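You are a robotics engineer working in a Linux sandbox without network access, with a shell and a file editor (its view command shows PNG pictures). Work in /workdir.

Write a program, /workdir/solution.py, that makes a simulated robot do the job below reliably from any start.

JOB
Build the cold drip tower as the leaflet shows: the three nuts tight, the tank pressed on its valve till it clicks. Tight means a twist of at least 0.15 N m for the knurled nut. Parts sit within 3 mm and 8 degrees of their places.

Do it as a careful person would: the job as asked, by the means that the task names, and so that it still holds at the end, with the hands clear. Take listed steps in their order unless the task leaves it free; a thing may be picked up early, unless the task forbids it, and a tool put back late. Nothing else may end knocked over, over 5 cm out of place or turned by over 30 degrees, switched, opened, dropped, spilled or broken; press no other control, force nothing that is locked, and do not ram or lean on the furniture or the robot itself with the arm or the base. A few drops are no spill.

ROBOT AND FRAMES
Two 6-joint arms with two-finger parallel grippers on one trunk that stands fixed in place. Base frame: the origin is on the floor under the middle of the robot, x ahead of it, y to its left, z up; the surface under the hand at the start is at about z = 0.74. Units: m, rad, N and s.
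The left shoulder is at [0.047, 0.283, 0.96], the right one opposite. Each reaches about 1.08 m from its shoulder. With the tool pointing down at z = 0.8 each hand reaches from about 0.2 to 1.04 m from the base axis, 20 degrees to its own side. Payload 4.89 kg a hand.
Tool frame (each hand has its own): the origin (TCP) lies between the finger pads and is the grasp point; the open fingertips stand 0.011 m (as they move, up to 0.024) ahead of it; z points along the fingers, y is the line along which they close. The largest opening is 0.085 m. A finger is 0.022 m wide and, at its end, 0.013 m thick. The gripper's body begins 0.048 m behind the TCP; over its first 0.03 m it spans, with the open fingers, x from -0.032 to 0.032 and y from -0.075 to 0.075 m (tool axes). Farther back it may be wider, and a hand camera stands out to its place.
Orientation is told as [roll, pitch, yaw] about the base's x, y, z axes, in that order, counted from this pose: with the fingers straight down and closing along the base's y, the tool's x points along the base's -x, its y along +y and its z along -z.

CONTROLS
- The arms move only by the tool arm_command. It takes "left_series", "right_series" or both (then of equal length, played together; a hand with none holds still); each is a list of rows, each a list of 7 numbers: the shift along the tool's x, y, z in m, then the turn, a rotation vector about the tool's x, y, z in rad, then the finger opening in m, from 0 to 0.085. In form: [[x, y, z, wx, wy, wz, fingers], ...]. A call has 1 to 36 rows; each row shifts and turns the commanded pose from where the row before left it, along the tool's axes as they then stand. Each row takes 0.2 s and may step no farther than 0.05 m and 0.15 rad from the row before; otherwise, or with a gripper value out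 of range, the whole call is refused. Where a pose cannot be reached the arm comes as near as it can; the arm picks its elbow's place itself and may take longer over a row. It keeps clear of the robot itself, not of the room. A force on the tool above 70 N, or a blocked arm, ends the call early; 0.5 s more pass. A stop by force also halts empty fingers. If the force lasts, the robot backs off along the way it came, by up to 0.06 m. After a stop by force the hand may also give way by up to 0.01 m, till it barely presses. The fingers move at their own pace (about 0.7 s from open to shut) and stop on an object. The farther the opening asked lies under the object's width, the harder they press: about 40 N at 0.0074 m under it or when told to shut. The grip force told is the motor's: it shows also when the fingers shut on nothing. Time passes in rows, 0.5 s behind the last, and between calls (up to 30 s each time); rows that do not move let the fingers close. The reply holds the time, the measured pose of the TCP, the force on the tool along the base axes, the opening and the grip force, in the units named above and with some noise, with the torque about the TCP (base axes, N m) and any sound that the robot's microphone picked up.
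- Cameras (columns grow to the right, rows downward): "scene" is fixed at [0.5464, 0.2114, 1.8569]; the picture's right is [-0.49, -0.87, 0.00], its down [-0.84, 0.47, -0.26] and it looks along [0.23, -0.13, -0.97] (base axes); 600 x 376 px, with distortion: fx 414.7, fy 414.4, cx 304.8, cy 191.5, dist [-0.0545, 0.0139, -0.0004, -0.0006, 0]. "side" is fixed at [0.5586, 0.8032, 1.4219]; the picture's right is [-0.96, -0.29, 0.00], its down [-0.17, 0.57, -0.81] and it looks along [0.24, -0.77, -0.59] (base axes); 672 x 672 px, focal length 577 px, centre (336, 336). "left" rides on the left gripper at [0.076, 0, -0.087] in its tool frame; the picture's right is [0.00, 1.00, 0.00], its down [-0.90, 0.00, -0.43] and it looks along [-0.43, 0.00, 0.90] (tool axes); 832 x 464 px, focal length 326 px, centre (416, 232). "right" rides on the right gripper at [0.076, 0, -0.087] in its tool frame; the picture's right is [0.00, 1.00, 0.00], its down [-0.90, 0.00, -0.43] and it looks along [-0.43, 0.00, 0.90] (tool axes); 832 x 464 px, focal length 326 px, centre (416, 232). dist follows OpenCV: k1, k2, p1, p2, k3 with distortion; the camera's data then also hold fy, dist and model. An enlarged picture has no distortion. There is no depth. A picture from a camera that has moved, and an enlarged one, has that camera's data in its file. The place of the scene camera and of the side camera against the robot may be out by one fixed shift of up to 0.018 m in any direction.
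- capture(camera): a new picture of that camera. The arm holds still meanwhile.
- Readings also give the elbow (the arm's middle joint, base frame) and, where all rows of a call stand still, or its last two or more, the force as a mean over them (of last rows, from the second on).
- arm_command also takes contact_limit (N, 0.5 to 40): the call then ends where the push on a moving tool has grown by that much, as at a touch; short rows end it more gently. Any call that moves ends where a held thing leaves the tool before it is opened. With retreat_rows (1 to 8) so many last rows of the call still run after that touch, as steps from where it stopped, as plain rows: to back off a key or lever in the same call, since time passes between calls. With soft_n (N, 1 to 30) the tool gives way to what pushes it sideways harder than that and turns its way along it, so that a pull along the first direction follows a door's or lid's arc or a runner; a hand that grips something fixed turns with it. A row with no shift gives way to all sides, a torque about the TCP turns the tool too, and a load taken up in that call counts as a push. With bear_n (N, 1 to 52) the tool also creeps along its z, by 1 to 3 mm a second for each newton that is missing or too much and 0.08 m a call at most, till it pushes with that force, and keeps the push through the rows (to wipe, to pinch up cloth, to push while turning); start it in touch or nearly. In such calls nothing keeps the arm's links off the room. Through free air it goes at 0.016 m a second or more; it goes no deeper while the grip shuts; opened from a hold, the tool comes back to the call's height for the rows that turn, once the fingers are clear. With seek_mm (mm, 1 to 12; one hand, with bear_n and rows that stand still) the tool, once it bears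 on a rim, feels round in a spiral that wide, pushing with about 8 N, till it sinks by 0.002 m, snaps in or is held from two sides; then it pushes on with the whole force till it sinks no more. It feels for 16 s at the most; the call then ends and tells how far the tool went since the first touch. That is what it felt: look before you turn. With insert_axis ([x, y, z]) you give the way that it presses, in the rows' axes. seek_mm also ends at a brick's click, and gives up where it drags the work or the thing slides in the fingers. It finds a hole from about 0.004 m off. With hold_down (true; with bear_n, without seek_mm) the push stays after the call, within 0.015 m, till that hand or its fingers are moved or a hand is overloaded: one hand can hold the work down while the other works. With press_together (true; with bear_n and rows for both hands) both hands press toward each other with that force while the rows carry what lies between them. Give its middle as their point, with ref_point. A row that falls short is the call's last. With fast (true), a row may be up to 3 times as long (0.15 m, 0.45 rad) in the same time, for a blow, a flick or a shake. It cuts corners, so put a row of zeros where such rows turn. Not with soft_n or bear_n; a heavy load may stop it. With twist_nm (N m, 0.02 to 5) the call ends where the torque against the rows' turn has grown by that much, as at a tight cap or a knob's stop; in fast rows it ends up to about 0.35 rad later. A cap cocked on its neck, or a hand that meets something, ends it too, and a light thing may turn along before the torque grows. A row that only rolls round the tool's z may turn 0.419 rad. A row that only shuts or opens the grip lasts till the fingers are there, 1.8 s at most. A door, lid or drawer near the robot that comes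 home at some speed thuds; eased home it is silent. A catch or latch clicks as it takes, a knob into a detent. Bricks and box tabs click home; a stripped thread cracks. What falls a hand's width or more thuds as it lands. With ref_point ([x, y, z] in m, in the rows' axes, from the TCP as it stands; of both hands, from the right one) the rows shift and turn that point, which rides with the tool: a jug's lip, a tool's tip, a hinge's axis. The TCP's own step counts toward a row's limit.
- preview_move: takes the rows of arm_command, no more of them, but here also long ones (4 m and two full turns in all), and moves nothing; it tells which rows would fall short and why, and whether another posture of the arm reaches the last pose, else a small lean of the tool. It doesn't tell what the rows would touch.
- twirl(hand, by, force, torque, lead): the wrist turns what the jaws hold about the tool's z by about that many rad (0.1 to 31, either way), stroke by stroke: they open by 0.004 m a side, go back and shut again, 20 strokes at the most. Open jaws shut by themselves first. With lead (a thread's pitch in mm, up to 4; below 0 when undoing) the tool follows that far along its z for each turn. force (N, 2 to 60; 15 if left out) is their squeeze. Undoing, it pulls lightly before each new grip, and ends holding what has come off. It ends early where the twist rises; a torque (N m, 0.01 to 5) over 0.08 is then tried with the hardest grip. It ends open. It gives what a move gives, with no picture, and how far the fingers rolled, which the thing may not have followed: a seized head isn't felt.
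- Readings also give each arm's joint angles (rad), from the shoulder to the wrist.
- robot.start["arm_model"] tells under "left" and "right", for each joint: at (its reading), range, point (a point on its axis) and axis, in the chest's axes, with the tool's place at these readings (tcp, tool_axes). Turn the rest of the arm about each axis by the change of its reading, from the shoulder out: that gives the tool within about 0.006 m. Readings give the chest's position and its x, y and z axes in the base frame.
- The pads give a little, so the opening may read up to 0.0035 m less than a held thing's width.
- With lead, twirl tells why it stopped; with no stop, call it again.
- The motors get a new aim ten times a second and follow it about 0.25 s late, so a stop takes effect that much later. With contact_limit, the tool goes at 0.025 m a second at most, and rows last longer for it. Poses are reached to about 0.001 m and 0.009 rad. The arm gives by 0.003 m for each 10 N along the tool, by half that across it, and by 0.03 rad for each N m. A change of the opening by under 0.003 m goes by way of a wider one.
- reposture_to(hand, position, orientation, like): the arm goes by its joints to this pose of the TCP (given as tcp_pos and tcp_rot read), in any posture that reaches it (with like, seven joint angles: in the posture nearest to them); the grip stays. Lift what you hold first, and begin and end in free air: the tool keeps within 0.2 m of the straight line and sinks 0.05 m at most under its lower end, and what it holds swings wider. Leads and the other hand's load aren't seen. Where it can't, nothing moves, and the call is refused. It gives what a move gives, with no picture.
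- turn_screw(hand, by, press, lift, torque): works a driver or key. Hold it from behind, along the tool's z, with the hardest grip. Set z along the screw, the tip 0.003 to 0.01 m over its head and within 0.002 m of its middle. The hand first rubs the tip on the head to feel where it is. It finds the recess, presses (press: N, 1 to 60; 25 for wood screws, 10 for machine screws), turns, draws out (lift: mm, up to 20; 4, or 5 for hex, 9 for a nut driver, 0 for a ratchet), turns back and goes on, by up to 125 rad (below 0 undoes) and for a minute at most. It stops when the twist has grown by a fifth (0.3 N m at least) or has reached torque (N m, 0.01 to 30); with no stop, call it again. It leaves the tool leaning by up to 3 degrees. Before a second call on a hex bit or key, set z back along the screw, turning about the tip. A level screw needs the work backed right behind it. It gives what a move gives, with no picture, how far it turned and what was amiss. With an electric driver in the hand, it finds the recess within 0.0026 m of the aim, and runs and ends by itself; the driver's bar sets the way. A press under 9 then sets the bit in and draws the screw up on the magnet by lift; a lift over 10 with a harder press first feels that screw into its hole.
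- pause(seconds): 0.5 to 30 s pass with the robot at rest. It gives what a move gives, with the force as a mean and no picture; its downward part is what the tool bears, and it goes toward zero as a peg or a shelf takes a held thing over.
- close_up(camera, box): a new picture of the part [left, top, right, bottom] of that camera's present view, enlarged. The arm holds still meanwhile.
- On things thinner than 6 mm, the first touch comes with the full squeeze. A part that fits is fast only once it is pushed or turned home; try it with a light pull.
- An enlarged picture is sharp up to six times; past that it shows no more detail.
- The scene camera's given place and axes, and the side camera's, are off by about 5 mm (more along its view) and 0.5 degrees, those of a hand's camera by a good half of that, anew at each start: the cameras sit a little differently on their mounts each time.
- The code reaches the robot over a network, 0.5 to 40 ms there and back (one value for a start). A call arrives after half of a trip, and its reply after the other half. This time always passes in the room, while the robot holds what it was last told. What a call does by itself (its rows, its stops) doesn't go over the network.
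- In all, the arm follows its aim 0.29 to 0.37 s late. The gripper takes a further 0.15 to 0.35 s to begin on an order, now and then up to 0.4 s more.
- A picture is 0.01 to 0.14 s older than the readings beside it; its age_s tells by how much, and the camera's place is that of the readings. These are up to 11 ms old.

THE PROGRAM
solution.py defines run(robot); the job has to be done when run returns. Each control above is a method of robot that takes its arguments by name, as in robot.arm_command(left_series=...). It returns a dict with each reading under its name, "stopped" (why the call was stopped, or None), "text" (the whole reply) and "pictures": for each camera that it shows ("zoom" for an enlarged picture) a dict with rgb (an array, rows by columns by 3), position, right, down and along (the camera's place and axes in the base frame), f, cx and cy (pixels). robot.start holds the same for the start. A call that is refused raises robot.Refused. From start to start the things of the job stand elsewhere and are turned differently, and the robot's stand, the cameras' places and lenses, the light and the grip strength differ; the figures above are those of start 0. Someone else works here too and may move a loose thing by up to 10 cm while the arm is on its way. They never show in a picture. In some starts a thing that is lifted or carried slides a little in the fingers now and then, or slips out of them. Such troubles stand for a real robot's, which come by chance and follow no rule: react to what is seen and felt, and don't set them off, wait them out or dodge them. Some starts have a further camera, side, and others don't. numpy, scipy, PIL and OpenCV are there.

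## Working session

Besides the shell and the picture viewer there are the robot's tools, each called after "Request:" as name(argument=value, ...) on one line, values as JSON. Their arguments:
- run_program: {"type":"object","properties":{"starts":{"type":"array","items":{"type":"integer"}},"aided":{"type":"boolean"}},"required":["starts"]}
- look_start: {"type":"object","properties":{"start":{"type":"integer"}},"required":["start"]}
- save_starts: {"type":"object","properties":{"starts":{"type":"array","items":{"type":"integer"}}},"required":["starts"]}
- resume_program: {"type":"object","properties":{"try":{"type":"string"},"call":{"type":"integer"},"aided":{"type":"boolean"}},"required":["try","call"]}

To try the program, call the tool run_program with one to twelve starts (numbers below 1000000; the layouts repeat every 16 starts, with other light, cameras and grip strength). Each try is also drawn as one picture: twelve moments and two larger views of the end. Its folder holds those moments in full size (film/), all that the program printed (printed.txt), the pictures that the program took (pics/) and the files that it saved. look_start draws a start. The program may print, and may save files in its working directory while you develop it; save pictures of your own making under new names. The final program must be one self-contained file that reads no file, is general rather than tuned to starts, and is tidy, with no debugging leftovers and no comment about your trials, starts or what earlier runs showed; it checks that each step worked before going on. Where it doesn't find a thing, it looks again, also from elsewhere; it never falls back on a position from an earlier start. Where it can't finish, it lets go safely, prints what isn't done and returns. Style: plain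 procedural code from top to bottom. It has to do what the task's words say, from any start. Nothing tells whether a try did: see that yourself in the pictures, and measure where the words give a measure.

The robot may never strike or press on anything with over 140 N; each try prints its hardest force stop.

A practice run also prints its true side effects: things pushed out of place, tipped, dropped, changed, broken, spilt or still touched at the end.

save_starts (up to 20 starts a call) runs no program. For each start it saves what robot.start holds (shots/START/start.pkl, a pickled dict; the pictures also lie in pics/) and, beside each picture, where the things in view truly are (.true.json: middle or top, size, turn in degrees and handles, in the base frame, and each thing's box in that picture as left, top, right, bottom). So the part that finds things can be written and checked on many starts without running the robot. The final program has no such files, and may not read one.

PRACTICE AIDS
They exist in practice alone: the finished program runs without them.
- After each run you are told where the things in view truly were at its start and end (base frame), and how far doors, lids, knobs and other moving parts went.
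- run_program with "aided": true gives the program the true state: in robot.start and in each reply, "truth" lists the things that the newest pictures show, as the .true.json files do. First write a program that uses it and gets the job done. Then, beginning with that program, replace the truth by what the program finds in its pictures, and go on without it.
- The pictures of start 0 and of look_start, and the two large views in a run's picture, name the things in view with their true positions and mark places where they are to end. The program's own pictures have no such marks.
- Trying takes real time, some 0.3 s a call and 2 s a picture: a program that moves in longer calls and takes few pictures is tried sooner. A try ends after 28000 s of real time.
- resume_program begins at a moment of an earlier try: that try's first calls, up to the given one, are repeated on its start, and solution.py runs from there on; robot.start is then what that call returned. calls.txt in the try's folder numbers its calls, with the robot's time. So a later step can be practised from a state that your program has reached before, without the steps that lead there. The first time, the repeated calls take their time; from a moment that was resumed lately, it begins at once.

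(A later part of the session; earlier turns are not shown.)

View /workdir/pics/m1.png

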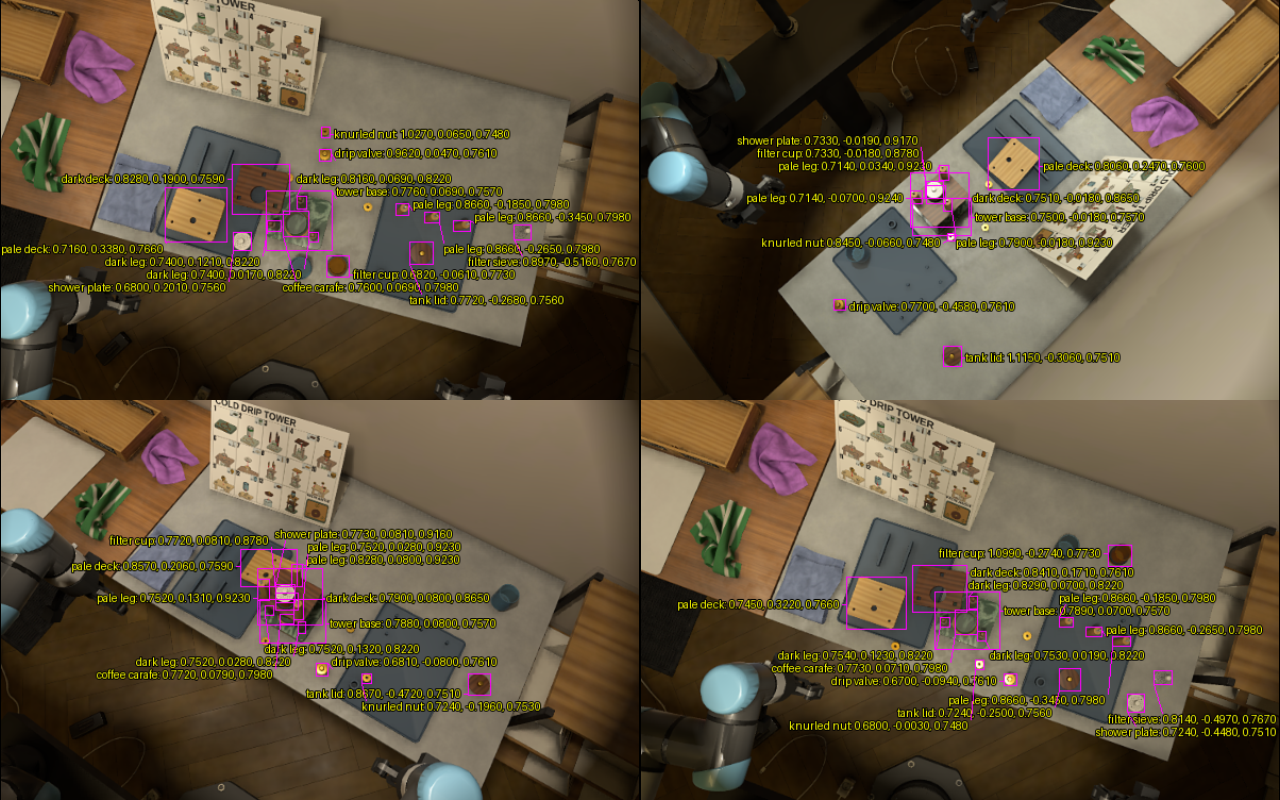

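```bash
cd /workdir; ls dev; wc -l dev/p*.py; cat dev/mk.sh; ls runs | tail -15
```

```text
cal.pkl
cal.py
cal2.pkl
cfg.py
dbg.py
e1.py
e10.py
e11.py
e12.py
e13.py
e14.py
e2.py
e3.py
e4.py
e5.py
e6.py
e7.py
e8.py
e9.py
ed.py
lg.sh
lib0.py
lib1.py
lib2.py
meas.py
meas2.py
mk.sh
mont.py
p0_head.py
p1_shapes.py
p2_fit.py
p3_arm.py
p4_look.py
p4b_find.py
p5_grasp.py
p6_survey.py
p7_handle.py
p8_steps.py
rs0.py
rs1.py
showlog.sh
sl.sh
t1.py
t10.py
t11.py
t12.py
t13.py
t14.py
t15.py
t16.py
t17.py
t18.py
t19.py
t2.py
t20.py
t21.py
t22.py
t23.py
t24.py
t25.py
t26.py
t27.py
t28.py
t29.py
t3.py
t30.py
t31.py
t32.py
t33.py
t34.py
t35.py
t36.py
t37.py
t38.py
t39.py
t4.py
t40.py
t41.py
t42.py
t43.py
t44.py
t45.py
t46.py
t47.py
t5.py
t6.py
t7.py
t8.py
t9.py
tools.py
util.py
x1.py
x2.py
x3.py
   64 dev/p0_head.py
  123 dev/p1_shapes.py
  162 dev/p2_fit.py
  292 dev/p3_arm.py
   80 dev/p4_look.py
  167 dev/p4b_find.py
  160 dev/p5_grasp.py
  177 dev/p6_survey.py
  346 dev/p7_handle.py
  170 dev/p8_steps.py
 1741 total
#!/bin/bash
cd /workdir; cat dev/p[0-8]*_*.py "$@" > solution.py; python3 -c "compile(open('solution.py').read(),'s','exec')"
037_start261
037_start262
037_start263
038_start264
038_start265
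038_start266
038_start267
038_start268
038_start269
038_start270
038_start271
038_start272
038_start273
038_start274
038_start275
```

```bash
cd /workdir/dev; cat p0_head.py p1_shapes.py p2_fit.py
```

```text
"""Builds the cold drip tower in the order of its leaflet, with both arms and both hand cameras."""
import re
from types import SimpleNamespace

import cv2
import numpy as np
from scipy import ndimage
from scipy.spatial.distance import cdist
from scipy.spatial.transform import Rotation

MM = 0.001
EYE = np.eye(3)
UP = EYE[2]
TABLE, TABLE_FRONT = 0.74, 0.6
SIDE = {'left': 1, 'right': -1}
OTHER = {'left': 'right', 'right': 'left'}


# ---------------------------------------------------------------- poses: (position, rotation matrix)

def turn(vector):
    return Rotation.from_rotvec(vector).as_matrix()


def turn_of(matrix):
    return Rotation.from_matrix(matrix).as_rotvec()


def unit(v):
    return v / np.maximum(np.linalg.norm(v, axis=-1, keepdims=True), 1e-12)


def upright(x, y, z, yaw=0.0):
    return np.array([x, y, z], float), turn(UP * yaw)


def chain(a, b):
    return a[0] + a[1] @ b[0], a[1] @ b[1]


def inverse(a):
    return -a[1].T @ a[0], a[1].T


def shifted(pose, by):
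    return pose[0] + by, pose[1]


def placed(pose, points):
    return np.asarray(points) @ pose[1].T + pose[0]


def yaw_of(pose):
    return np.arctan2(pose[1][1, 0], pose[1][0, 0])


def lean_of(pose):
    return np.arccos(np.clip(pose[1][2, 2], -1, 1))


def wrap(angle, period=2 * np.pi):
    return (angle + period / 2) % period - period / 2


# ---------------------------------------------------------------- the parts, as stacks of prisms (sizes in mm)

SOLID, HOLE = 0, 1


def slab(half_x, half_y, corner, z0, z1, at=(0, 0), kind=SOLID):
    return (kind,) + tuple(v * MM for v in (at[0], at[1], half_x, half_y, corner, z0, z1))


def disc(radius, z0, z1, at=(0, 0), kind=SOLID):
    return slab(radius, radius, radius, z0, z1, at, kind)


POSTS = [(0, 56.1), (-52.2, -20), (52.2, -20)]
SHAPES = {
    'base': [slab(75, 67.5, 14, 2, 20, (0, 15.5)), disc(35.1, 20, 26.2), disc(30.9, 20, 26.2, kind=HOLE)]
    + [slab(4.9, 4.9, 0.3, 20, 32.6, at) for at in POSTS] + [slab(3.5, 3.5, 0.3, 34, 34, at) for at in POSTS],
    'carafe': [disc(29, 1.2, 76), disc(29.1, 52, 68), disc(26, 4, 76, kind=HOLE)],
    'dark leg': [disc(10, 0, 100), slab(5, 5, 0.3, 100, 122.6), slab(3.7, 3.7, 0.3, 124, 124)],
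    'dark deck': [slab(69, 56, 11, 0, 10, (0, 17.1)), disc(23.55, 0, 10, kind=HOLE)]
    + [slab(5.5, 5.5, 0.2, 0, 10, at, HOLE) for at in POSTS],
    'cup': [disc(22.9, 0.5, 66), disc(28, 24.3, 29.3), disc(20.2, 4, 66, kind=HOLE)],
    'sieve': [disc(18.8, 0, 3.1), disc(2, 3.1, 41.7), disc(6, 41.7, 53.5)],
    'plate': [disc(18.8, 0, 5.6), disc(24.6, 5.6, 8.4), disc(6.9, 8.4, 22.2)],
    'pale leg': [disc(10, 0, 85), disc(2.9, 85, 105.5), disc(2, 107, 107)],
    'pale deck': [slab(69, 56, 11, 0, 10, (0, 17.1)), disc(8.3, 0, 10, kind=HOLE)]
    + [disc(3.8, 0, 10, at, HOLE) for at in POSTS],
    'nut': [disc(8.3, 0, 5.8), disc(12, 5.8, 16), disc(3.6, 16, 16, kind=HOLE)],
    'valve': [disc(2, 0, 0), disc(7.7, 5, 20.4), disc(15.9, 20.4, 31.8), disc(6.9, 31.8, 41.4)],
    'tank': [disc(19, 0, 14), disc(29, 14, 78.5), disc(26, 17, 78.5, kind=HOLE)],
    'lid': [disc(24, 0, 5.8), disc(29.7, 5.8, 8.7), disc(6.9, 8.7, 22.5)],
}
FLOORS = ('base', 'dark deck', 'pale deck')
ANGULAR = FLOORS + ('dark leg',)


def prism_distance(prism, points):
    """Signed distance from points to one prism, in the frame of its part."""
    _, x, y, half_x, half_y, corner, z0, z1 = prism
    dx = np.abs(points[..., 0] - x) - (half_x - corner)
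    dy = np.abs(points[..., 1] - y) - (half_y - corner)
    side = np.hypot(np.maximum(dx, 0), np.maximum(dy, 0)) + np.minimum(np.maximum(dx, dy), 0) - corner
    end = np.maximum(z0 - points[..., 2], points[..., 2] - z1)
    return np.hypot(np.maximum(side, 0), np.maximum(end, 0)) + np.minimum(np.maximum(side, end), 0)


def perimeter(prism):
    _, x, y, half_x, half_y, corner, _, _ = prism
    angle = (np.arange(97) + 0.5) * np.pi / 48
    way = np.stack([np.cos(angle), np.sin(angle)], 1)
    return np.sign(way) * [half_x - corner, half_y - corner] + corner * way + [x, y]


def outline(prism):
    """Evenly spaced points round a prism, and the tangents there."""
    line = perimeter(prism)
    along = np.concatenate([[0], np.cumsum(np.linalg.norm(np.diff(line, axis=0), axis=1))])
    count = int(along[-1] / np.clip(along[-1] / 60, 1.5 * MM, 4 * MM))
    at = (np.arange(count) + 0.5) * along[-1] / count
    ahead, behind = (np.stack([np.interp(at + step, along, line[:, k]) for k in (0, 1)], 1) for step in (0.3 * MM, -0.3 * MM))
    return (ahead + behind) / 2, unit(ahead - behind)


def model_edges(shape, eye):
    """Points and tangents on the rims of a shape and on its side outlines as seen from the eye."""
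    points, tangents = [], []
    for prism in shape:
        kind, x, y, _, _, _, z0, z1 = prism
        rim, way = outline(prism)
        for z in {z0, z1}:
            points.append(np.column_stack([rim, np.full(len(rim), z)]))
            tangents.append(np.column_stack([way, np.zeros(len(rim))]))
        if kind != HOLE and z1 - z0 > 3 * MM and prism_distance(prism, np.array([eye[0], eye[1], z0 + MM])) > 5 * MM:
            line = perimeter(prism)
            bearing = wrap(np.arctan2(line[:, 1] - eye[1], line[:, 0] - eye[0]) - np.arctan2(y - eye[1], x - eye[0]))
            heights = np.arange(z0 + MM, z1 - 0.5 * MM, np.clip((z1 - z0) / 12, MM, 3 * MM))
            for corner in line[[bearing.argmin(), bearing.argmax()]]:
                points.append(np.column_stack([np.tile(corner, (len(heights), 1)), heights]))
                tangents.append(np.tile(UP, (len(heights), 1)))
    return np.vstack(points), np.vstack(tangents)


def bounds(shape):
    """A box round a shape."""
    return (SOLID, 0, 0, max(abs(p[1]) + p[3] for p in shape), max(abs(p[2]) + p[4] for p in shape), 0,
            min(p[6] for p in shape), max(p[7] for p in shape))


def middle_of(thing):
    return UP * bounds(thing.shape)[7] / 2


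def resting(thing, lean, yaw):
    """The pose of a part that rests with this lean on a floor through the origin."""
    height = max(prism[3] * np.sin(lean) - z * np.cos(lean) for prism in thing.shape for z in prism[6:])
    return UP * height, turn(UP * yaw) @ turn([0, lean, 0])


def box_crossing(prism, points, rays):
    """At what shares of their lengths the rays from the points enter and leave the box round a prism."""
    _, x, y, half_x, half_y, _, z0, z1 = prism
    ends = (np.array([[[x - half_x, y - half_y, z0]], [[x + half_x, y + half_y, z1]]]) - points) / (rays + 1e-12)
    return np.maximum(ends.min(0).max(1), 0.003), np.minimum(ends.max(0).min(1), 1)


def hidden(points, eye, shape, pose):
    """Which of the points the shape hides from the eye."""
    points, eye = placed(inverse(pose), points), placed(inverse(pose), eye)
    rays, result = eye - points, np.zeros(len(points), bool)
    if np.less(*box_crossing(bounds(shape), points, rays)).any():
        for k, prism in enumerate(shape):
            enter, leave = box_crossing(prism, points, rays)
            through = (enter < leave) & ~result
            if prism[0] == SOLID and through.any():
                samples = points[through, None] + rays[through, None] * np.linspace(enter[through], leave[through], 12).T[..., None]
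                inside = prism_distance(prism, samples) < -0.1 * MM
                for hole in shape[k:]:
                    if hole[0] == HOLE:
                        inside &= prism_distance(hole, samples) > 0.1 * MM
                result[through] = inside.any(1)
    return result


# ---------------------------------------------------------------- fitting a shape to the edges in pictures

PROFILE = np.linspace(-1, 1, 61)


def on_mount(pose, error):
    """A camera's pose, corrected for how it sits on its mount."""
    return chain(pose, (error[:3], turn(error[3:])))


def project(picture, points):
    local = placed(inverse(picture['camera']), points)
    pixels = local[..., :2] / np.maximum(local[..., 2:], 1e-3) * picture['f'] + [picture['cx'] - 0.5, picture['cy'] - 0.5]
    return pixels.astype(np.float32)


def in_view(picture, points, blockers):
    height, width = picture['image'].shape[:2]
    pixels = project(picture, points)
    seen = ((pixels > 4) & (pixels < [width - 5, height - 5])).all(1)
    for shape, pose in blockers:
        if seen.any():
            seen[seen] = ~hidden(points[seen], picture['camera'][0], shape, pose)
    return seen


def sample(image, pixels):
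    return cv2.remap(image, pixels[..., 0], pixels[..., 1], cv2.INTER_LINEAR, borderMode=cv2.BORDER_REPLICATE)


def visible_edges(picture, shape, pose, others):
    """The shape's edge points that this picture shows, with their tangents, in the shape's frame."""
    eye = picture['camera'][0]
    points, tangents = model_edges(shape, placed(inverse(pose), eye))
    seen = in_view(picture, placed(pose, points), [(shape, pose)] + list(others) + picture['hands'])
    seen &= np.linalg.norm(np.cross(unit(placed(pose, points) - eye), tangents @ pose[1].T), axis=1) > 0.2
    return points[seen], tangents[seen]


def edge_profiles(picture, edges, pose, span):
    """For each edge point: its place, its normal across the view, and the edge strength along that normal."""
    points, tangents = placed(pose, edges[0]), edges[1] @ pose[1].T
    rays = points - picture['camera'][0]
    normals = unit(np.cross(rays, tangents))
    pixel = np.linalg.norm(rays, axis=1).mean() / picture['f']
    centre = project(picture, points)
    across = (project(picture, points + normals * MM) - centre)[:, None] / MM
    along = unit(project(picture, points + tangents * MM) - centre)[:, None]
    line = centre[:, None] + across * (PROFILE * span).astype(np.float32)[:, None]
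    half = across * np.float32(max(0.8 * pixel, span / 40))
    stride = np.float32(np.clip(0.5 * MM / pixel, 0.8, 2))
    one, two = (sum(sample(picture['image'], line + sign * half + along * (k * stride)) for k in (-1, 0, 1)) / 3 + 10
                for sign in (1, -1))
    change = (one - two) / ndimage.uniform_filter1d(one + two, 1 + 2 * int(200 * pixel / span), axis=1)
    grey = change.mean(2)
    strength = np.sqrt(grey ** 2 + 4 * ((change - grey[..., None]) ** 2).sum(2))
    return points, normals, strength / (strength + 0.06)


def edge_offsets(strength, span, width):
    """The offset of the best edge near each model point, and how much it counts."""
    peak = (strength[:, 1:-1] >= strength[:, :-2]) & (strength[:, 1:-1] > strength[:, 2:])
    worth = peak * np.maximum(strength[:, 1:-1] - 0.2, 0) * np.exp(-0.5 * (PROFILE[1:-1] * span / width) ** 2)
    best, rows = worth.argmax(1) + 1, np.arange(len(strength))
    before, at, after = (strength[rows, best + k] for k in (-1, 0, 1))
    part = np.clip(0.5 * (before - after) / np.minimum(before - 2 * at + after, -1e-6), -1, 1)
    return (PROFILE[best] + part * (PROFILE[1] - PROFILE[0])) * span, worth.max(1)


def pixel_size(picture, point):
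    return np.linalg.norm(point - picture['camera'][0]) / picture['f']


def fit(pictures, shape, pose, spread, others=(), axes=EYE, pivot=None):
    """Moves a shape onto its edges in the pictures.

    spread gives how far it may be off: three shifts and three turns along the given axes, the turns about the pivot.
    The result holds the pose, the share of the edge points that found an edge (quality), and the edges found (marks).
    """
    random = np.random.default_rng(0)
    pivot = pose[0] if pivot is None else pivot
    spread = np.asarray(spread, float)
    basis = (np.kron(np.eye(2), axes) * spread)[:, spread > 0]
    state = np.zeros(basis.shape[1])

    def moved():
        step = basis @ state
        return pivot + step[:3] + turn(step[3:]) @ (pose[0] - pivot), turn(step[3:]) @ pose[1]

    def measure(span):
        parts = [edge_profiles(picture, edges, moved(), span) for picture, edges in views]
        points, normals, strength = (np.concatenate(column) for column in zip(*parts))
        return points, normals, np.hstack([normals, np.cross(points - pivot - basis[:3] @ state, normals)]) @ basis, strength

    def find_views():
        found = [(picture, visible_edges(picture, shape, moved(), others)) for picture in pictures]
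        return [view for view in found if len(view[1][0]) > 8]

    views = find_views()
    if not views:
        return SimpleNamespace(pose=pose, quality=0.0, marks=[])
    fine = max(1.5 * np.mean([pixel_size(picture, pose[0]) for picture, _ in views]), 0.3 * MM)
    doubt, scale = np.percentile(np.linalg.norm(measure(fine)[2], axis=1), 90), 1.0
    while doubt * scale > 0.7 * fine:
        span = 2.5 * doubt * scale + 2 * fine
        _, _, slopes, strength = measure(span)
        strength = strength - ndimage.uniform_filter1d(strength, 21, axis=1)
        rows = np.arange(0, len(slopes), 1 + len(slopes) // 500)[:, None]
        slopes = (slopes[rows[:, 0]] * 30 / span).astype(np.float32)
        trials = random.normal(size=(500 * min(len(state) - 1, 3) + 300, len(state))) * scale
        trials[0] = 0
        for blur in (2.5, 1.8, 1.2, 0.8):
            smooth = ndimage.gaussian_filter1d(strength, blur, axis=1)
            index = np.clip((slopes @ trials.T.astype(np.float32) + 30.5).astype(np.int32), 0, 60)
            score = smooth[rows, index].mean(0) - 0.002 * ((state + trials) ** 2).sum(1)
            elite = trials[np.argsort(-score)[:20]]
            trials = np.vstack([elite, np.repeat(elite, 15, 0) + random.normal(size=(300, len(state))) * scale * blur / 10])
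        state = state + elite[0]
        scale *= 0.35
    views = find_views() or views
    for width in (1.5 * fine, fine, 0.7 * fine, 0.7 * fine):
        points, normals, slopes, strength = measure(3 * fine)
        offsets, weights = edge_offsets(strength, 3 * fine, width)
        weighted = slopes.T * weights / fine ** 2
        state = state + np.linalg.solve(weighted @ slopes + np.eye(len(state)), weighted @ offsets - state)
    marks, first = [], 0
    for picture, (own_points, tangents) in views:
        part, camera = slice(first, first + len(tangents)), inverse(picture['camera'])
        planes = unit(np.cross(placed(camera, points[part] + normals[part] * offsets[part, None]), tangents @ (camera[1] @ moved()[1]).T))
        marks.append((picture, own_points, planes, weights[part]))
        first += len(tangents)
    return SimpleNamespace(pose=moved(), quality=((weights > 0.05) & (np.abs(offsets) < 0.7 * fine)).mean(), marks=marks)


def adjust(fits, spreads, mount_spread):
    """Makes the fits of several things agree in all pictures, by small moves of the things and of both cameras' mounts.

    The fits get their new poses. Returns each mount's correction.
    """
    spread = np.concatenate([mount_spread, mount_spread] + list(spreads)) + 1e-7
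    state = np.zeros(len(spread))
    for loose in (30, 10, 4, 2, 1, 1):
        matrix, vector = np.diag(spread ** -2.0), -state / spread ** 2
        for k, found in enumerate(fits):
            step = state[12 + 6 * k:18 + 6 * k]
            for picture, own_points, planes, weights in found.marks:
                first = 6 * (picture['hand'] == 'right')
                camera = on_mount(picture['camera'], state[first:first + 6])
                arms = own_points @ (turn(step[3:]) @ found.pose[1]).T
                local, normals = placed(inverse(camera), arms + found.pose[0] + step[:3]), planes @ camera[1].T
                slopes = np.hstack([-planes, -np.cross(local, planes), normals, np.cross(arms, normals)])
                errors, pixel = (local * planes).sum(1), pixel_size(picture, found.pose[0])
                trust = weights / (1 + (errors / (loose * pixel)) ** 2) / (1 + weights.sum() / 30) / (pixel ** 2 / 4 + (0.15 * MM) ** 2)
                index = np.r_[first:first + 6, 12 + 6 * k:18 + 6 * k]
                matrix[np.ix_(index, index)] += slopes.T * trust @ slopes
                vector[index] -= slopes.T @ (trust * errors)
        state += np.linalg.solve(matrix, vector)
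    for found, step in zip(fits, state[12:].reshape(-1, 6)):
        found.pose = found.pose[0] + step[:3], turn(step[3:]) @ found.pose[1]
    return {'left': state[:6], 'right': state[6:12]}
```

```bash
cd /workdir/dev; cat p3_arm.py p4_look.py
```

```text
# ---------------------------------------------------------------- reach and clearance

FINGERS_DOWN = np.diag([-1.0, 1.0, -1.0])
CAMERA = np.array([0.0767, 0, -0.0863]), Rotation.from_matrix([[0, -0.9027, -0.4304], [1, 0, 0], [0, -0.4304, 0.9027]]).as_matrix()
OPEN = 0.085
UPPER_ARM, FOREARM, LONGEST = 0.425, 0.392, 0.813


def fingertip(gap):
    """How far the fingertips stand ahead of the TCP at this opening."""
    return np.sqrt(0.05715 ** 2 - (gap / 2 - 0.0059) ** 2) - 0.033


def hand_balls(gap):
    """Balls (x, y, z, radius) in the tool frame that fill the gripper and its camera."""
    y, z = gap / 2 / MM, fingertip(gap) / MM
    half = [(x, y + 3.5, z - back, 4) for x in (-8, 0, 8) for back in (3, 10, 18, 26, 34)]
    half += [(x, y + 8.5, z - back, 5) for x in (-5, 5) for back in (12, 22, 32)]
    half += [(0, y + 8, z - 47, 14), (0, y + 24, z - 50, 12), (0, y / 2 + 10, z / 2 - 62, 18), (0, 12, -65, 19), (0, 28, -88, 21)]
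    half += [(x, 68, -back, 9) for x in (-7, 7) for back in (41, 55, 70, 85)]
    body = [(82, 0, -98, 23), (50, 0, -117, 13), (-44, 0, -101, 27)] + [(0, 0, -back, 41) for back in (128, 165, 205, 242, 268)]
    return np.array(half + [(x, -y, z, r) for x, y, z, r in half] + body) * MM


def shape_balls(shape):
    """Small balls spread over a shape."""
    points = []
    for prism in shape:
        kind, x, y, half_x, _, _, z0, z1 = prism
        if kind != HOLE:
            rim = outline(prism)[0]
            rim = rim[::len(rim) // int(np.clip(half_x / 0.003, 4, 22))]
            rim = np.vstack([rim, (rim[::2] + [x, y]) / 2, [[x, y]]]) if half_x > 0.03 else rim
            points += [np.column_stack([rim, np.full(len(rim), z)]) for z in np.linspace(z0, z1, 2 + int((z1 - z0) / 0.03))]
    points = np.vstack(points)
    return np.column_stack([points, np.zeros(len(points))])


def arm_axes(hand, tips, ways):
    """For TCP places and tool directions: the shoulder, the wrist, the normal of the arm's plane, and the wrist's middle link."""
    shoulder = np.array([0.06, 0.42 * SIDE[hand], 0.96])
    wrist = tips - 0.242 * ways
    out = wrist - shoulder
    bearing = np.arctan2(out[:, 1], out[:, 0]) + SIDE[hand] * np.arcsin(np.minimum(0.134 / np.hypot(out[:, 0], out[:, 1]), 1))
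    across = np.column_stack([-np.sin(bearing), np.cos(bearing), np.zeros(len(out))])
    return shoulder, wrist, across, unit(np.cross(ways, across))


def postures_of(hand, poses):
    """Poses as rows of place, tool direction and roll of the last joint; such rows can be blended."""
    tips, frames = np.array([p for p, _ in poses]), np.array([r for _, r in poses])
    link = arm_axes(hand, tips, frames[:, :, 2])[3]
    roll = np.arctan2((link * frames[:, :, 1]).sum(1), -(link * frames[:, :, 0]).sum(1))
    return np.column_stack([tips, frames[:, :, 2], roll])


def frames_of(hand, postures):
    ways, roll = unit(postures[:, 3:6]), postures[:, 6:]
    link = arm_axes(hand, postures[:, :3], ways)[3]
    x = -np.cos(roll) * link - np.sin(roll) * np.cross(ways, link)
    return np.stack([x, np.cross(ways, x), ways], 2)


def body_balls(hand, postures, balls):
    """Centres and radii of the balls of hand and arm in each posture, and how far within reach each posture is."""
    frames = frames_of(hand, postures)
    shoulder, wrist, across, link = arm_axes(hand, postures[:, :3], frames[:, :, 2])
    outward, bend = across * SIDE[hand], wrist - 0.1 * link
    end = bend + 0.134 * outward
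    length = np.linalg.norm(end - shoulder, axis=1, keepdims=True)
    cosine = np.clip((UPPER_ARM ** 2 + length ** 2 - FOREARM ** 2) / (2 * UPPER_ARM * length), -1, 1)
    elbow = shoulder + UPPER_ARM * (cosine * (end - shoulder) + np.sqrt(1 - cosine ** 2) * np.cross(end - shoulder, across)) / length
    arm = [wrist - 0.05 * link, bend, bend - 0.025 * link, bend + 0.05 * outward, bend + 0.1 * outward, end + 0.025 * outward]
    arm += [end + (elbow - end) * k / 7 for k in range(8)] + [elbow - 0.138 * outward]
    centres = np.concatenate([postures[:, None, :3] + balls[:, :3] @ frames.transpose(0, 2, 1), np.stack(arm, 1)], 1)
    radii = np.concatenate([balls[:, 3], [0.045, 0.047, 0.053, 0.056, 0.06, 0.06] + [0.07] * 9])
    spare = np.min([LONGEST - length[:, 0], length[:, 0] - 0.3, 0.2 * (2.9 - np.abs(postures[:, 6])),
                    0.2 * (0.9 - np.abs((frames[:, :, 2] * across).sum(1)))], 0)
    return centres, radii, spare


def parts_distance(job, points, skip=()):
    """The distance from points to all parts that stand about but those to skip, up to 0.14 m."""
    distance = np.full(points.shape[:-1], 0.14)
    for thing in job.things:
        if thing.pose is not None and not thing.hand and all(thing is not other for other in skip):
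            local = placed(inverse(thing.pose), points)
            near = prism_distance(bounds(thing.shape), local) < distance
            if near.any():
                own = np.min([prism_distance(prism, local[near]) for prism in thing.shape if prism[0] != HOLE], 0)
                distance[near] = np.minimum(distance[near], own)
    return distance


def room_distance(job, points, skip=()):
    """The distance from points to the table, the wall, the leaning leaflet, the shelf right of the table, and the parts."""
    x, y, z = np.moveaxis(points, -1, 0)
    leaflet = np.maximum(0.85 * (job.leaflet - x) + 0.52 * (z - TABLE), 0.05 - y)
    shelf = np.linalg.norm(np.maximum([0.828 - x, y - job.right_edge + 0.025, z - 0.875], 0), axis=0)
    return np.min([np.maximum(z - TABLE, 0.57 - x), 1.24 - x, leaflet, shelf, parts_distance(job, points, skip)], 0)


def loaded_balls(job, hand):
    """The balls of a hand as it is now, with what it holds."""
    balls = [hand_balls(max(job.reply[hand + '_finger_gap'], job.gap[hand]))]
    for thing in job.things:
        if thing.hand == hand:
            load = shape_balls(thing.shape)
            balls.append(np.column_stack([placed(thing.grasp, load[:, :3]), load[:, 3]]))
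    return np.vstack(balls)


def arm_now(job, hand):
    centres, radii, _ = body_balls(hand, postures_of(hand, [job.aim[hand]]), loaded_balls(job, hand))
    return centres[0], radii


def clearance(job, hand, postures, balls, skip=(), other=None):
    """For each posture: the room left round hand and arm, and the reach to spare. other holds the other arm's balls."""
    centres, radii, spare = body_balls(hand, postures, balls)
    room = np.full(len(postures), -1.0)
    good = spare > -0.01
    if good.any():
        room[good] = (room_distance(job, centres[good], skip) - radii).min(1)
    if good.any() and other is not None:
        mine, theirs = radii > 0.008, other[1] > 0.008
        apart = cdist(centres[good][:, mine].reshape(-1, 3), other[0][theirs]) - other[1][theirs]
        room[good] = np.minimum(room[good], (apart.min(1).reshape(good.sum(), -1) - radii[mine]).min(1) - 0.03)
    return room, spare


def blend(corners, stride=0.02):
    """Postures at even steps along the straight pieces between corner postures."""
    pieces = [corners[:1]]
    for a, b in zip(corners, corners[1:]):
        pieces.append(np.linspace(a, b, 2 + int(travel_length(b - a) / stride))[1:])
    return np.vstack(pieces)


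def travel_length(step):
    return np.maximum(np.linalg.norm(step[..., :3], axis=-1), 0.4 * np.linalg.norm(step[..., 3:], axis=-1))


def vias_near(end, far, size, random):
    """Postures above and round one end of a way, some of them turned towards its other end."""
    vias = end + (far - end) * random.random((40, 1)) ** 3 * 0.5
    vias[:, :3] += size * random.random((40, 1)) * (UP + random.random((40, 1)) * random.normal([-0.5, 0, -0.5], [0.8, 0.8, 0.4], (40, 3)))
    vias[:, 3] += 2 * size * random.random(40) ** 3
    vias[:, 3:6] = unit(vias[:, 3:6])
    return vias


def vias_beside(end, far, random):
    """Postures all along a way and to its sides, from a little higher than this end to well over both ends."""
    vias = end + (far - end) * random.random((80, 1)) ** 2
    vias[:, :2] += random.normal([0.3, 0], 1, (80, 2)) * 0.1 * random.random((80, 1))
    vias[:, 2] = end[2] + 0.01 + (max(far[2] - end[2], 0) + 0.1) * random.random(80) ** 1.5
    vias[:, 3:6] = unit(vias[:, 3:6])
    return vias


def drop_risk(job, feet):
    """About how likely a part is lost if it slips out with its foot at these points: off the table, or far at its back."""
    x, y, z = np.moveaxis(feet, -1, 0)
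    fall, to_edge = np.maximum(z - TABLE, 0), np.minimum(x - TABLE_FRONT, y - job.right_edge)
    return np.exp(-(np.maximum(to_edge, 0) / (0.04 + 0.3 * fall)) ** 2) + 0.4 * fall + np.exp((x - 1.1) / 0.06)


def find_path(job, hand, goal):
    """The corner postures of a short way to the goal that stays within reach and well clear of everything, or None.

    A part is carried low and away from the table's edges.
    """
    random, load = np.random.default_rng(0), [thing for thing in job.things if thing.hand == hand]
    ends, balls, other = postures_of(hand, [job.aim[hand], goal]), loaded_balls(job, hand), arm_now(job, OTHER[hand])
    end_room, end_spare = clearance(job, hand, ends, balls, other=other)
    nearest = min(0.66, ends[:, 0].min()) if load else 0

    def is_free(start, stop):
        postures = blend(np.array([start, stop]))
        away = np.linalg.norm(postures[:, None, :3] - ends[:, :3], axis=2)
        needed = np.minimum(margin, (end_room - MM + 0.25 * np.maximum(away - 0.02, 0)).min(1))
        return ((body_balls(hand, postures, balls[:1])[2] >= min(0, end_spare.min() - MM)).all()
                and (clearance(job, hand, postures, balls, other=other)[0] >= needed).all())

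    def free_vias(end, far):
        vias = list(vias_near(end, far, size, random)) + (list(vias_beside(end, far, random)) if load else [])
        return [end] + [via for via in vias if via[0] >= nearest and is_free(end, via)]

    if end_room[1] < -MM:
        return None
    rounds = [(0.035, 0.15), (0.025, 0.25), (0.014, 0.3), (0.005, 0.3)]
    for margin, size in [(0.014, 0.08)] * any(thing.name == 'base' for thing in load) + rounds:
        if not load and is_free(*ends):
            return ends
        firsts, lasts = free_vias(*ends), free_vias(*ends[::-1])
        paths = np.array([[ends[0], first, last, ends[1]] for first in firsts for last in lasts])
        costs = travel_length(np.diff(paths, axis=1))
        for thing in load:
            feet = np.linspace(paths[:, :-1, :3], paths[:, 1:, :3], 8) - UP * (ends[0, 2] - points_of(thing)[:, 2].min())
            costs *= 0.04 + drop_risk(job, feet).mean(0) + 10 * (parts_distance(job, feet[1:-1, :, 1]).min(0) < min(margin, end_room.min()))[:, None]
        order = np.argsort(costs.sum(1))
        for corners in paths[order[np.unique(np.geomspace(1, len(order), 200 if load else 60).astype(int)) - 1]]:
            if is_free(*corners[1:3]):
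                return corners
    return None


# ---------------------------------------------------------------- moving the arms

def tool_pose(job, hand):
    """The measured pose of a TCP."""
    return np.array(job.reply[hand + '_tcp_pos']), Rotation.from_euler('xyz', job.reply[hand + '_tcp_rot']).as_matrix() @ FINGERS_DOWN


def take_reply(job, hand, reply, resync=False):
    """Keeps the readings; after a call that didn't run as given, the commanded pose is the measured one."""
    job.reply = reply
    now = tool_pose(job, hand)
    astray = np.linalg.norm(now[0] - job.aim[hand][0]) > 0.008 or np.linalg.norm(turn_of(now[1].T @ job.aim[hand][1])) > 0.03
    if resync or astray or reply['stopped'] or 'short by' in reply['text']:
        job.aim[hand] = now
    for thing in job.things:
        if thing.hand == hand:
            thing.pose = chain(now, thing.grasp)
            if 'snap' in reply['text'] or 'click' in reply['text']:
                job.clicked.add(thing.name)


def follow(job, hand, poses, rest=0, **options):
    """Runs through the poses, one a row, and then rests for some rows. Returns why it was stopped, or None."""
    poses = list(poses) + [poses[-1]] * rest
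    for first in range(0, len(poses), 36):
        rows = []
        for pose in poses[first:first + 36]:
            shift, rotation = chain(inverse(job.aim[hand]), pose)
            rows.append([float(v) for v in (*shift, *turn_of(rotation), job.gap[hand])])
            job.aim[hand] = pose
        take_reply(job, hand, job.robot.arm_command(**{hand + '_series': rows}, **options))
        if job.reply['stopped'] or job.aim[hand] is not pose:
            return job.reply['stopped'] or 'the arm fell short'
    return None


def straight(job, hand, goal, stride=0.02, **options):
    """Moves the TCP to a pose on a straight line."""
    start = job.aim[hand]
    shift, spin = goal[0] - start[0], turn_of(start[1].T @ goal[1])
    count = 1 + int(max(np.linalg.norm(shift) / stride, np.linalg.norm(spin) / min(10 * stride, 0.14)))
    return follow(job, hand, [(start[0] + shift * k, start[1] @ turn(spin * k)) for k in np.arange(1, count + 1) / count], **options)


def travel(job, hand, goal, rest=2):
    """Moves the TCP to a pose round all that is in the way. Tells whether it got there."""
    corners = find_path(job, hand, goal)
    if corners is None:
        return False
    postures = blend(corners, 0.03 if any(thing.hand == hand for thing in job.things) else 0.045)
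    poses = list(zip(postures[:, :3], frames_of(hand, postures)))
    rows = []
    for a, b in zip(poses, poses[1:]):
        spin = turn_of(a[1].T @ b[1])
        count = 1 + int(np.linalg.norm(spin) / 0.145)
        rows += [(a[0] + (b[0] - a[0]) * k, a[1] @ turn(spin * k)) for k in np.arange(1, count + 1) / count]
    stopped = follow(job, hand, rows, rest)
    if stopped and ('limit' in stopped or 'blocked' in stopped or np.linalg.norm(job.reply[hand + '_wrist_force']) > 25):
        job.bumps += 1
        if job.bumps == 3:
            raise RuntimeError('the arm keeps meeting something unseen')
    return stopped is None


def settle(job, hand, goal, point=np.zeros(3)):
    """Brings a point of the tool's frame as near to its goal as the motors' small steps allow."""
    for allowed in np.linspace(0.4, 0.8, 7) * MM:
        now = tool_pose(job, hand)
        error, spin = placed(goal, point) - placed(now, point), turn_of(goal[1] @ now[1].T)
        spin *= np.abs(spin) > 12 * allowed
        if np.linalg.norm(error * [1, 1, 0.3]) < allowed and not spin.any():
            return
        frame = turn(0.75 * spin) @ job.aim[hand][1]
        if straight(job, hand, (placed(job.aim[hand], point) + 0.8 * error - frame @ point, frame), rest=1, contact_limit=15):
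            return


def grip(job, hand, gap):
    """Sets the opening and returns what it then reads."""
    job.gap[hand] = float(np.clip(gap, 0, OPEN))
    follow(job, hand, [job.aim[hand]])
    return job.reply[hand + '_finger_gap']


# ---------------------------------------------------------------- taking pictures

WIDTH, HEIGHT, FOCAL = 832, 464, 326.4


def hand_shape(gap):
    """The gripper as prisms in the tool frame, to tell what it hides."""
    y, z = gap / 2 / MM, fingertip(gap) / MM
    shape = [slab(19, 40, 1, -90, -47), disc(39, -290, -90)]
    for side in (1, -1):
        shape += [slab(12, 7.5, 1, z - 38, z + 1, (0, side * (y + 6.3))), slab(19, 17, 1, z - 62, z - 38, (0, side * (y + 14))),
                  slab(19, y / 2 + 3, 1, -70, z - 52, (0, side * (y / 2 + 10))), slab(15, 9, 1, -90, -31, (0, side * 68))]
    return shape


def picture_of(job, hand, reply):
    """The picture in a reply, with the pose of its camera and of both grippers."""
    data = reply['pictures'].get('zoom') or reply['pictures'][hand]
    frame = Rotation.from_matrix(np.column_stack([data['right'], data['down'], data['along']])).as_matrix()
    return {'camera': on_mount((np.array(data['position']), frame), job.mount[hand]), 'f': data['f'], 'cx': data['cx'], 'cy': data['cy'],
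            'hand': hand, 'tool': tool_pose(job, hand), 'image': cv2.GaussianBlur(data['rgb'].astype(np.float32), (0, 0), 0.7),
            'hands': [(hand_shape(job.reply[name + '_finger_gap']), tool_pose(job, name)) for name in SIDE]}


def capture(job, hand):
    return picture_of(job, hand, job.robot.capture(camera=hand))


def look(job, hand, points, border=0.008):
    """An enlarged picture from a hand's camera that takes in these points and a border round them."""
    local = placed(inverse(chain(tool_pose(job, hand), CAMERA)), points)
    size = np.array([WIDTH, HEIGHT])
    pixels = np.clip(local[:, :2] / np.maximum(local[:, 2:], 0.02) * FOCAL + size / 2, 0, size)
    box = size * np.clip(((np.ptp(pixels, axis=0) + 2 * border * FOCAL / max(local[:, 2].mean(), 0.05)) / size).max(), 1 / 6, 1)
    corner = np.clip((pixels.min(0) + pixels.max(0) - box) / 2, 0, size - box)
    return picture_of(job, hand, job.robot.close_up(camera=hand, box=[int(v) for v in (*corner, *(corner + box))]))


def points_of(thing, pose=None):
    return placed(pose or thing.pose, shape_balls(thing.shape)[:, :3])


def viewpoints(point, elevations, distances):
    """Tool poses whose camera sees the point from all round."""
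    poses = []
    for heading in np.radians(np.arange(-150, 151, 12)):
        for elevation in np.radians(elevations):
            sight = np.array([np.cos(heading) * np.cos(elevation), np.sin(heading) * np.cos(elevation), -np.sin(elevation)])
            for aside in (0.3, 0.6):
                frame = tool_frame(heading, np.pi / 2 - elevation - aside)
                poses += [(point - sight * distance - frame @ CAMERA[0], frame) for distance in distances]
    return poses


def watch(job, hand, point, elevations, distances, wish, skip=(), other=None):
    """Brings a hand's camera to where it sees the point freely. wish rates the directions from which it may look."""
    other = other or arm_now(job, OTHER[hand])
    poses = [job.aim[hand]] + viewpoints(point, elevations, distances)
    postures = postures_of(hand, poses)
    room, spare = clearance(job, hand, postures, hand_balls(OPEN), other=other)
    cameras = [chain(pose, CAMERA) for pose in poses]
    back = np.array([camera[0] for camera in cameras]) - point
    ray = point + unit(back)[:, None] * np.linspace(0.025, 0.25, 16)[:, None]
    past_arm = (cdist(ray.reshape(-1, 3), other[0]) - other[1]).min(1).reshape(len(ray), -1)
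    free = np.minimum(room_distance(job, ray, skip), past_arm + 0.008).min(1)
    cost = 2 * np.clip(1 - free / 0.012, 0, 2) - wish(unit(back)) + np.linalg.norm(back, axis=1) + 0.3 * np.clip(1 - room / 0.05, 0, 1)
    cost += 0.5 * travel_length(postures - postures[0]) + 0.25 * (np.arange(len(poses)) > 0)
    cost[(room < 0.022) | (spare < 0.005)] = np.inf
    local = placed(inverse(cameras[0]), point)
    elevation = np.degrees(np.arcsin(unit(back[0])[2]))
    if (np.abs(local[:2]) > np.array([0.4, 0.38]) * local[2]).any() or not min(elevations) - 6 < elevation < max(elevations) + 8 \
            or not 0.8 * min(distances) < local[2] < 1.15 * max(distances):
        cost[0] = np.inf
    job.gap[hand] = OPEN
    for k in np.argsort(cost)[:3]:
        if np.isfinite(cost[k]) and (k == 0 or travel(job, hand, poses[k])):
            return True
    return False
```

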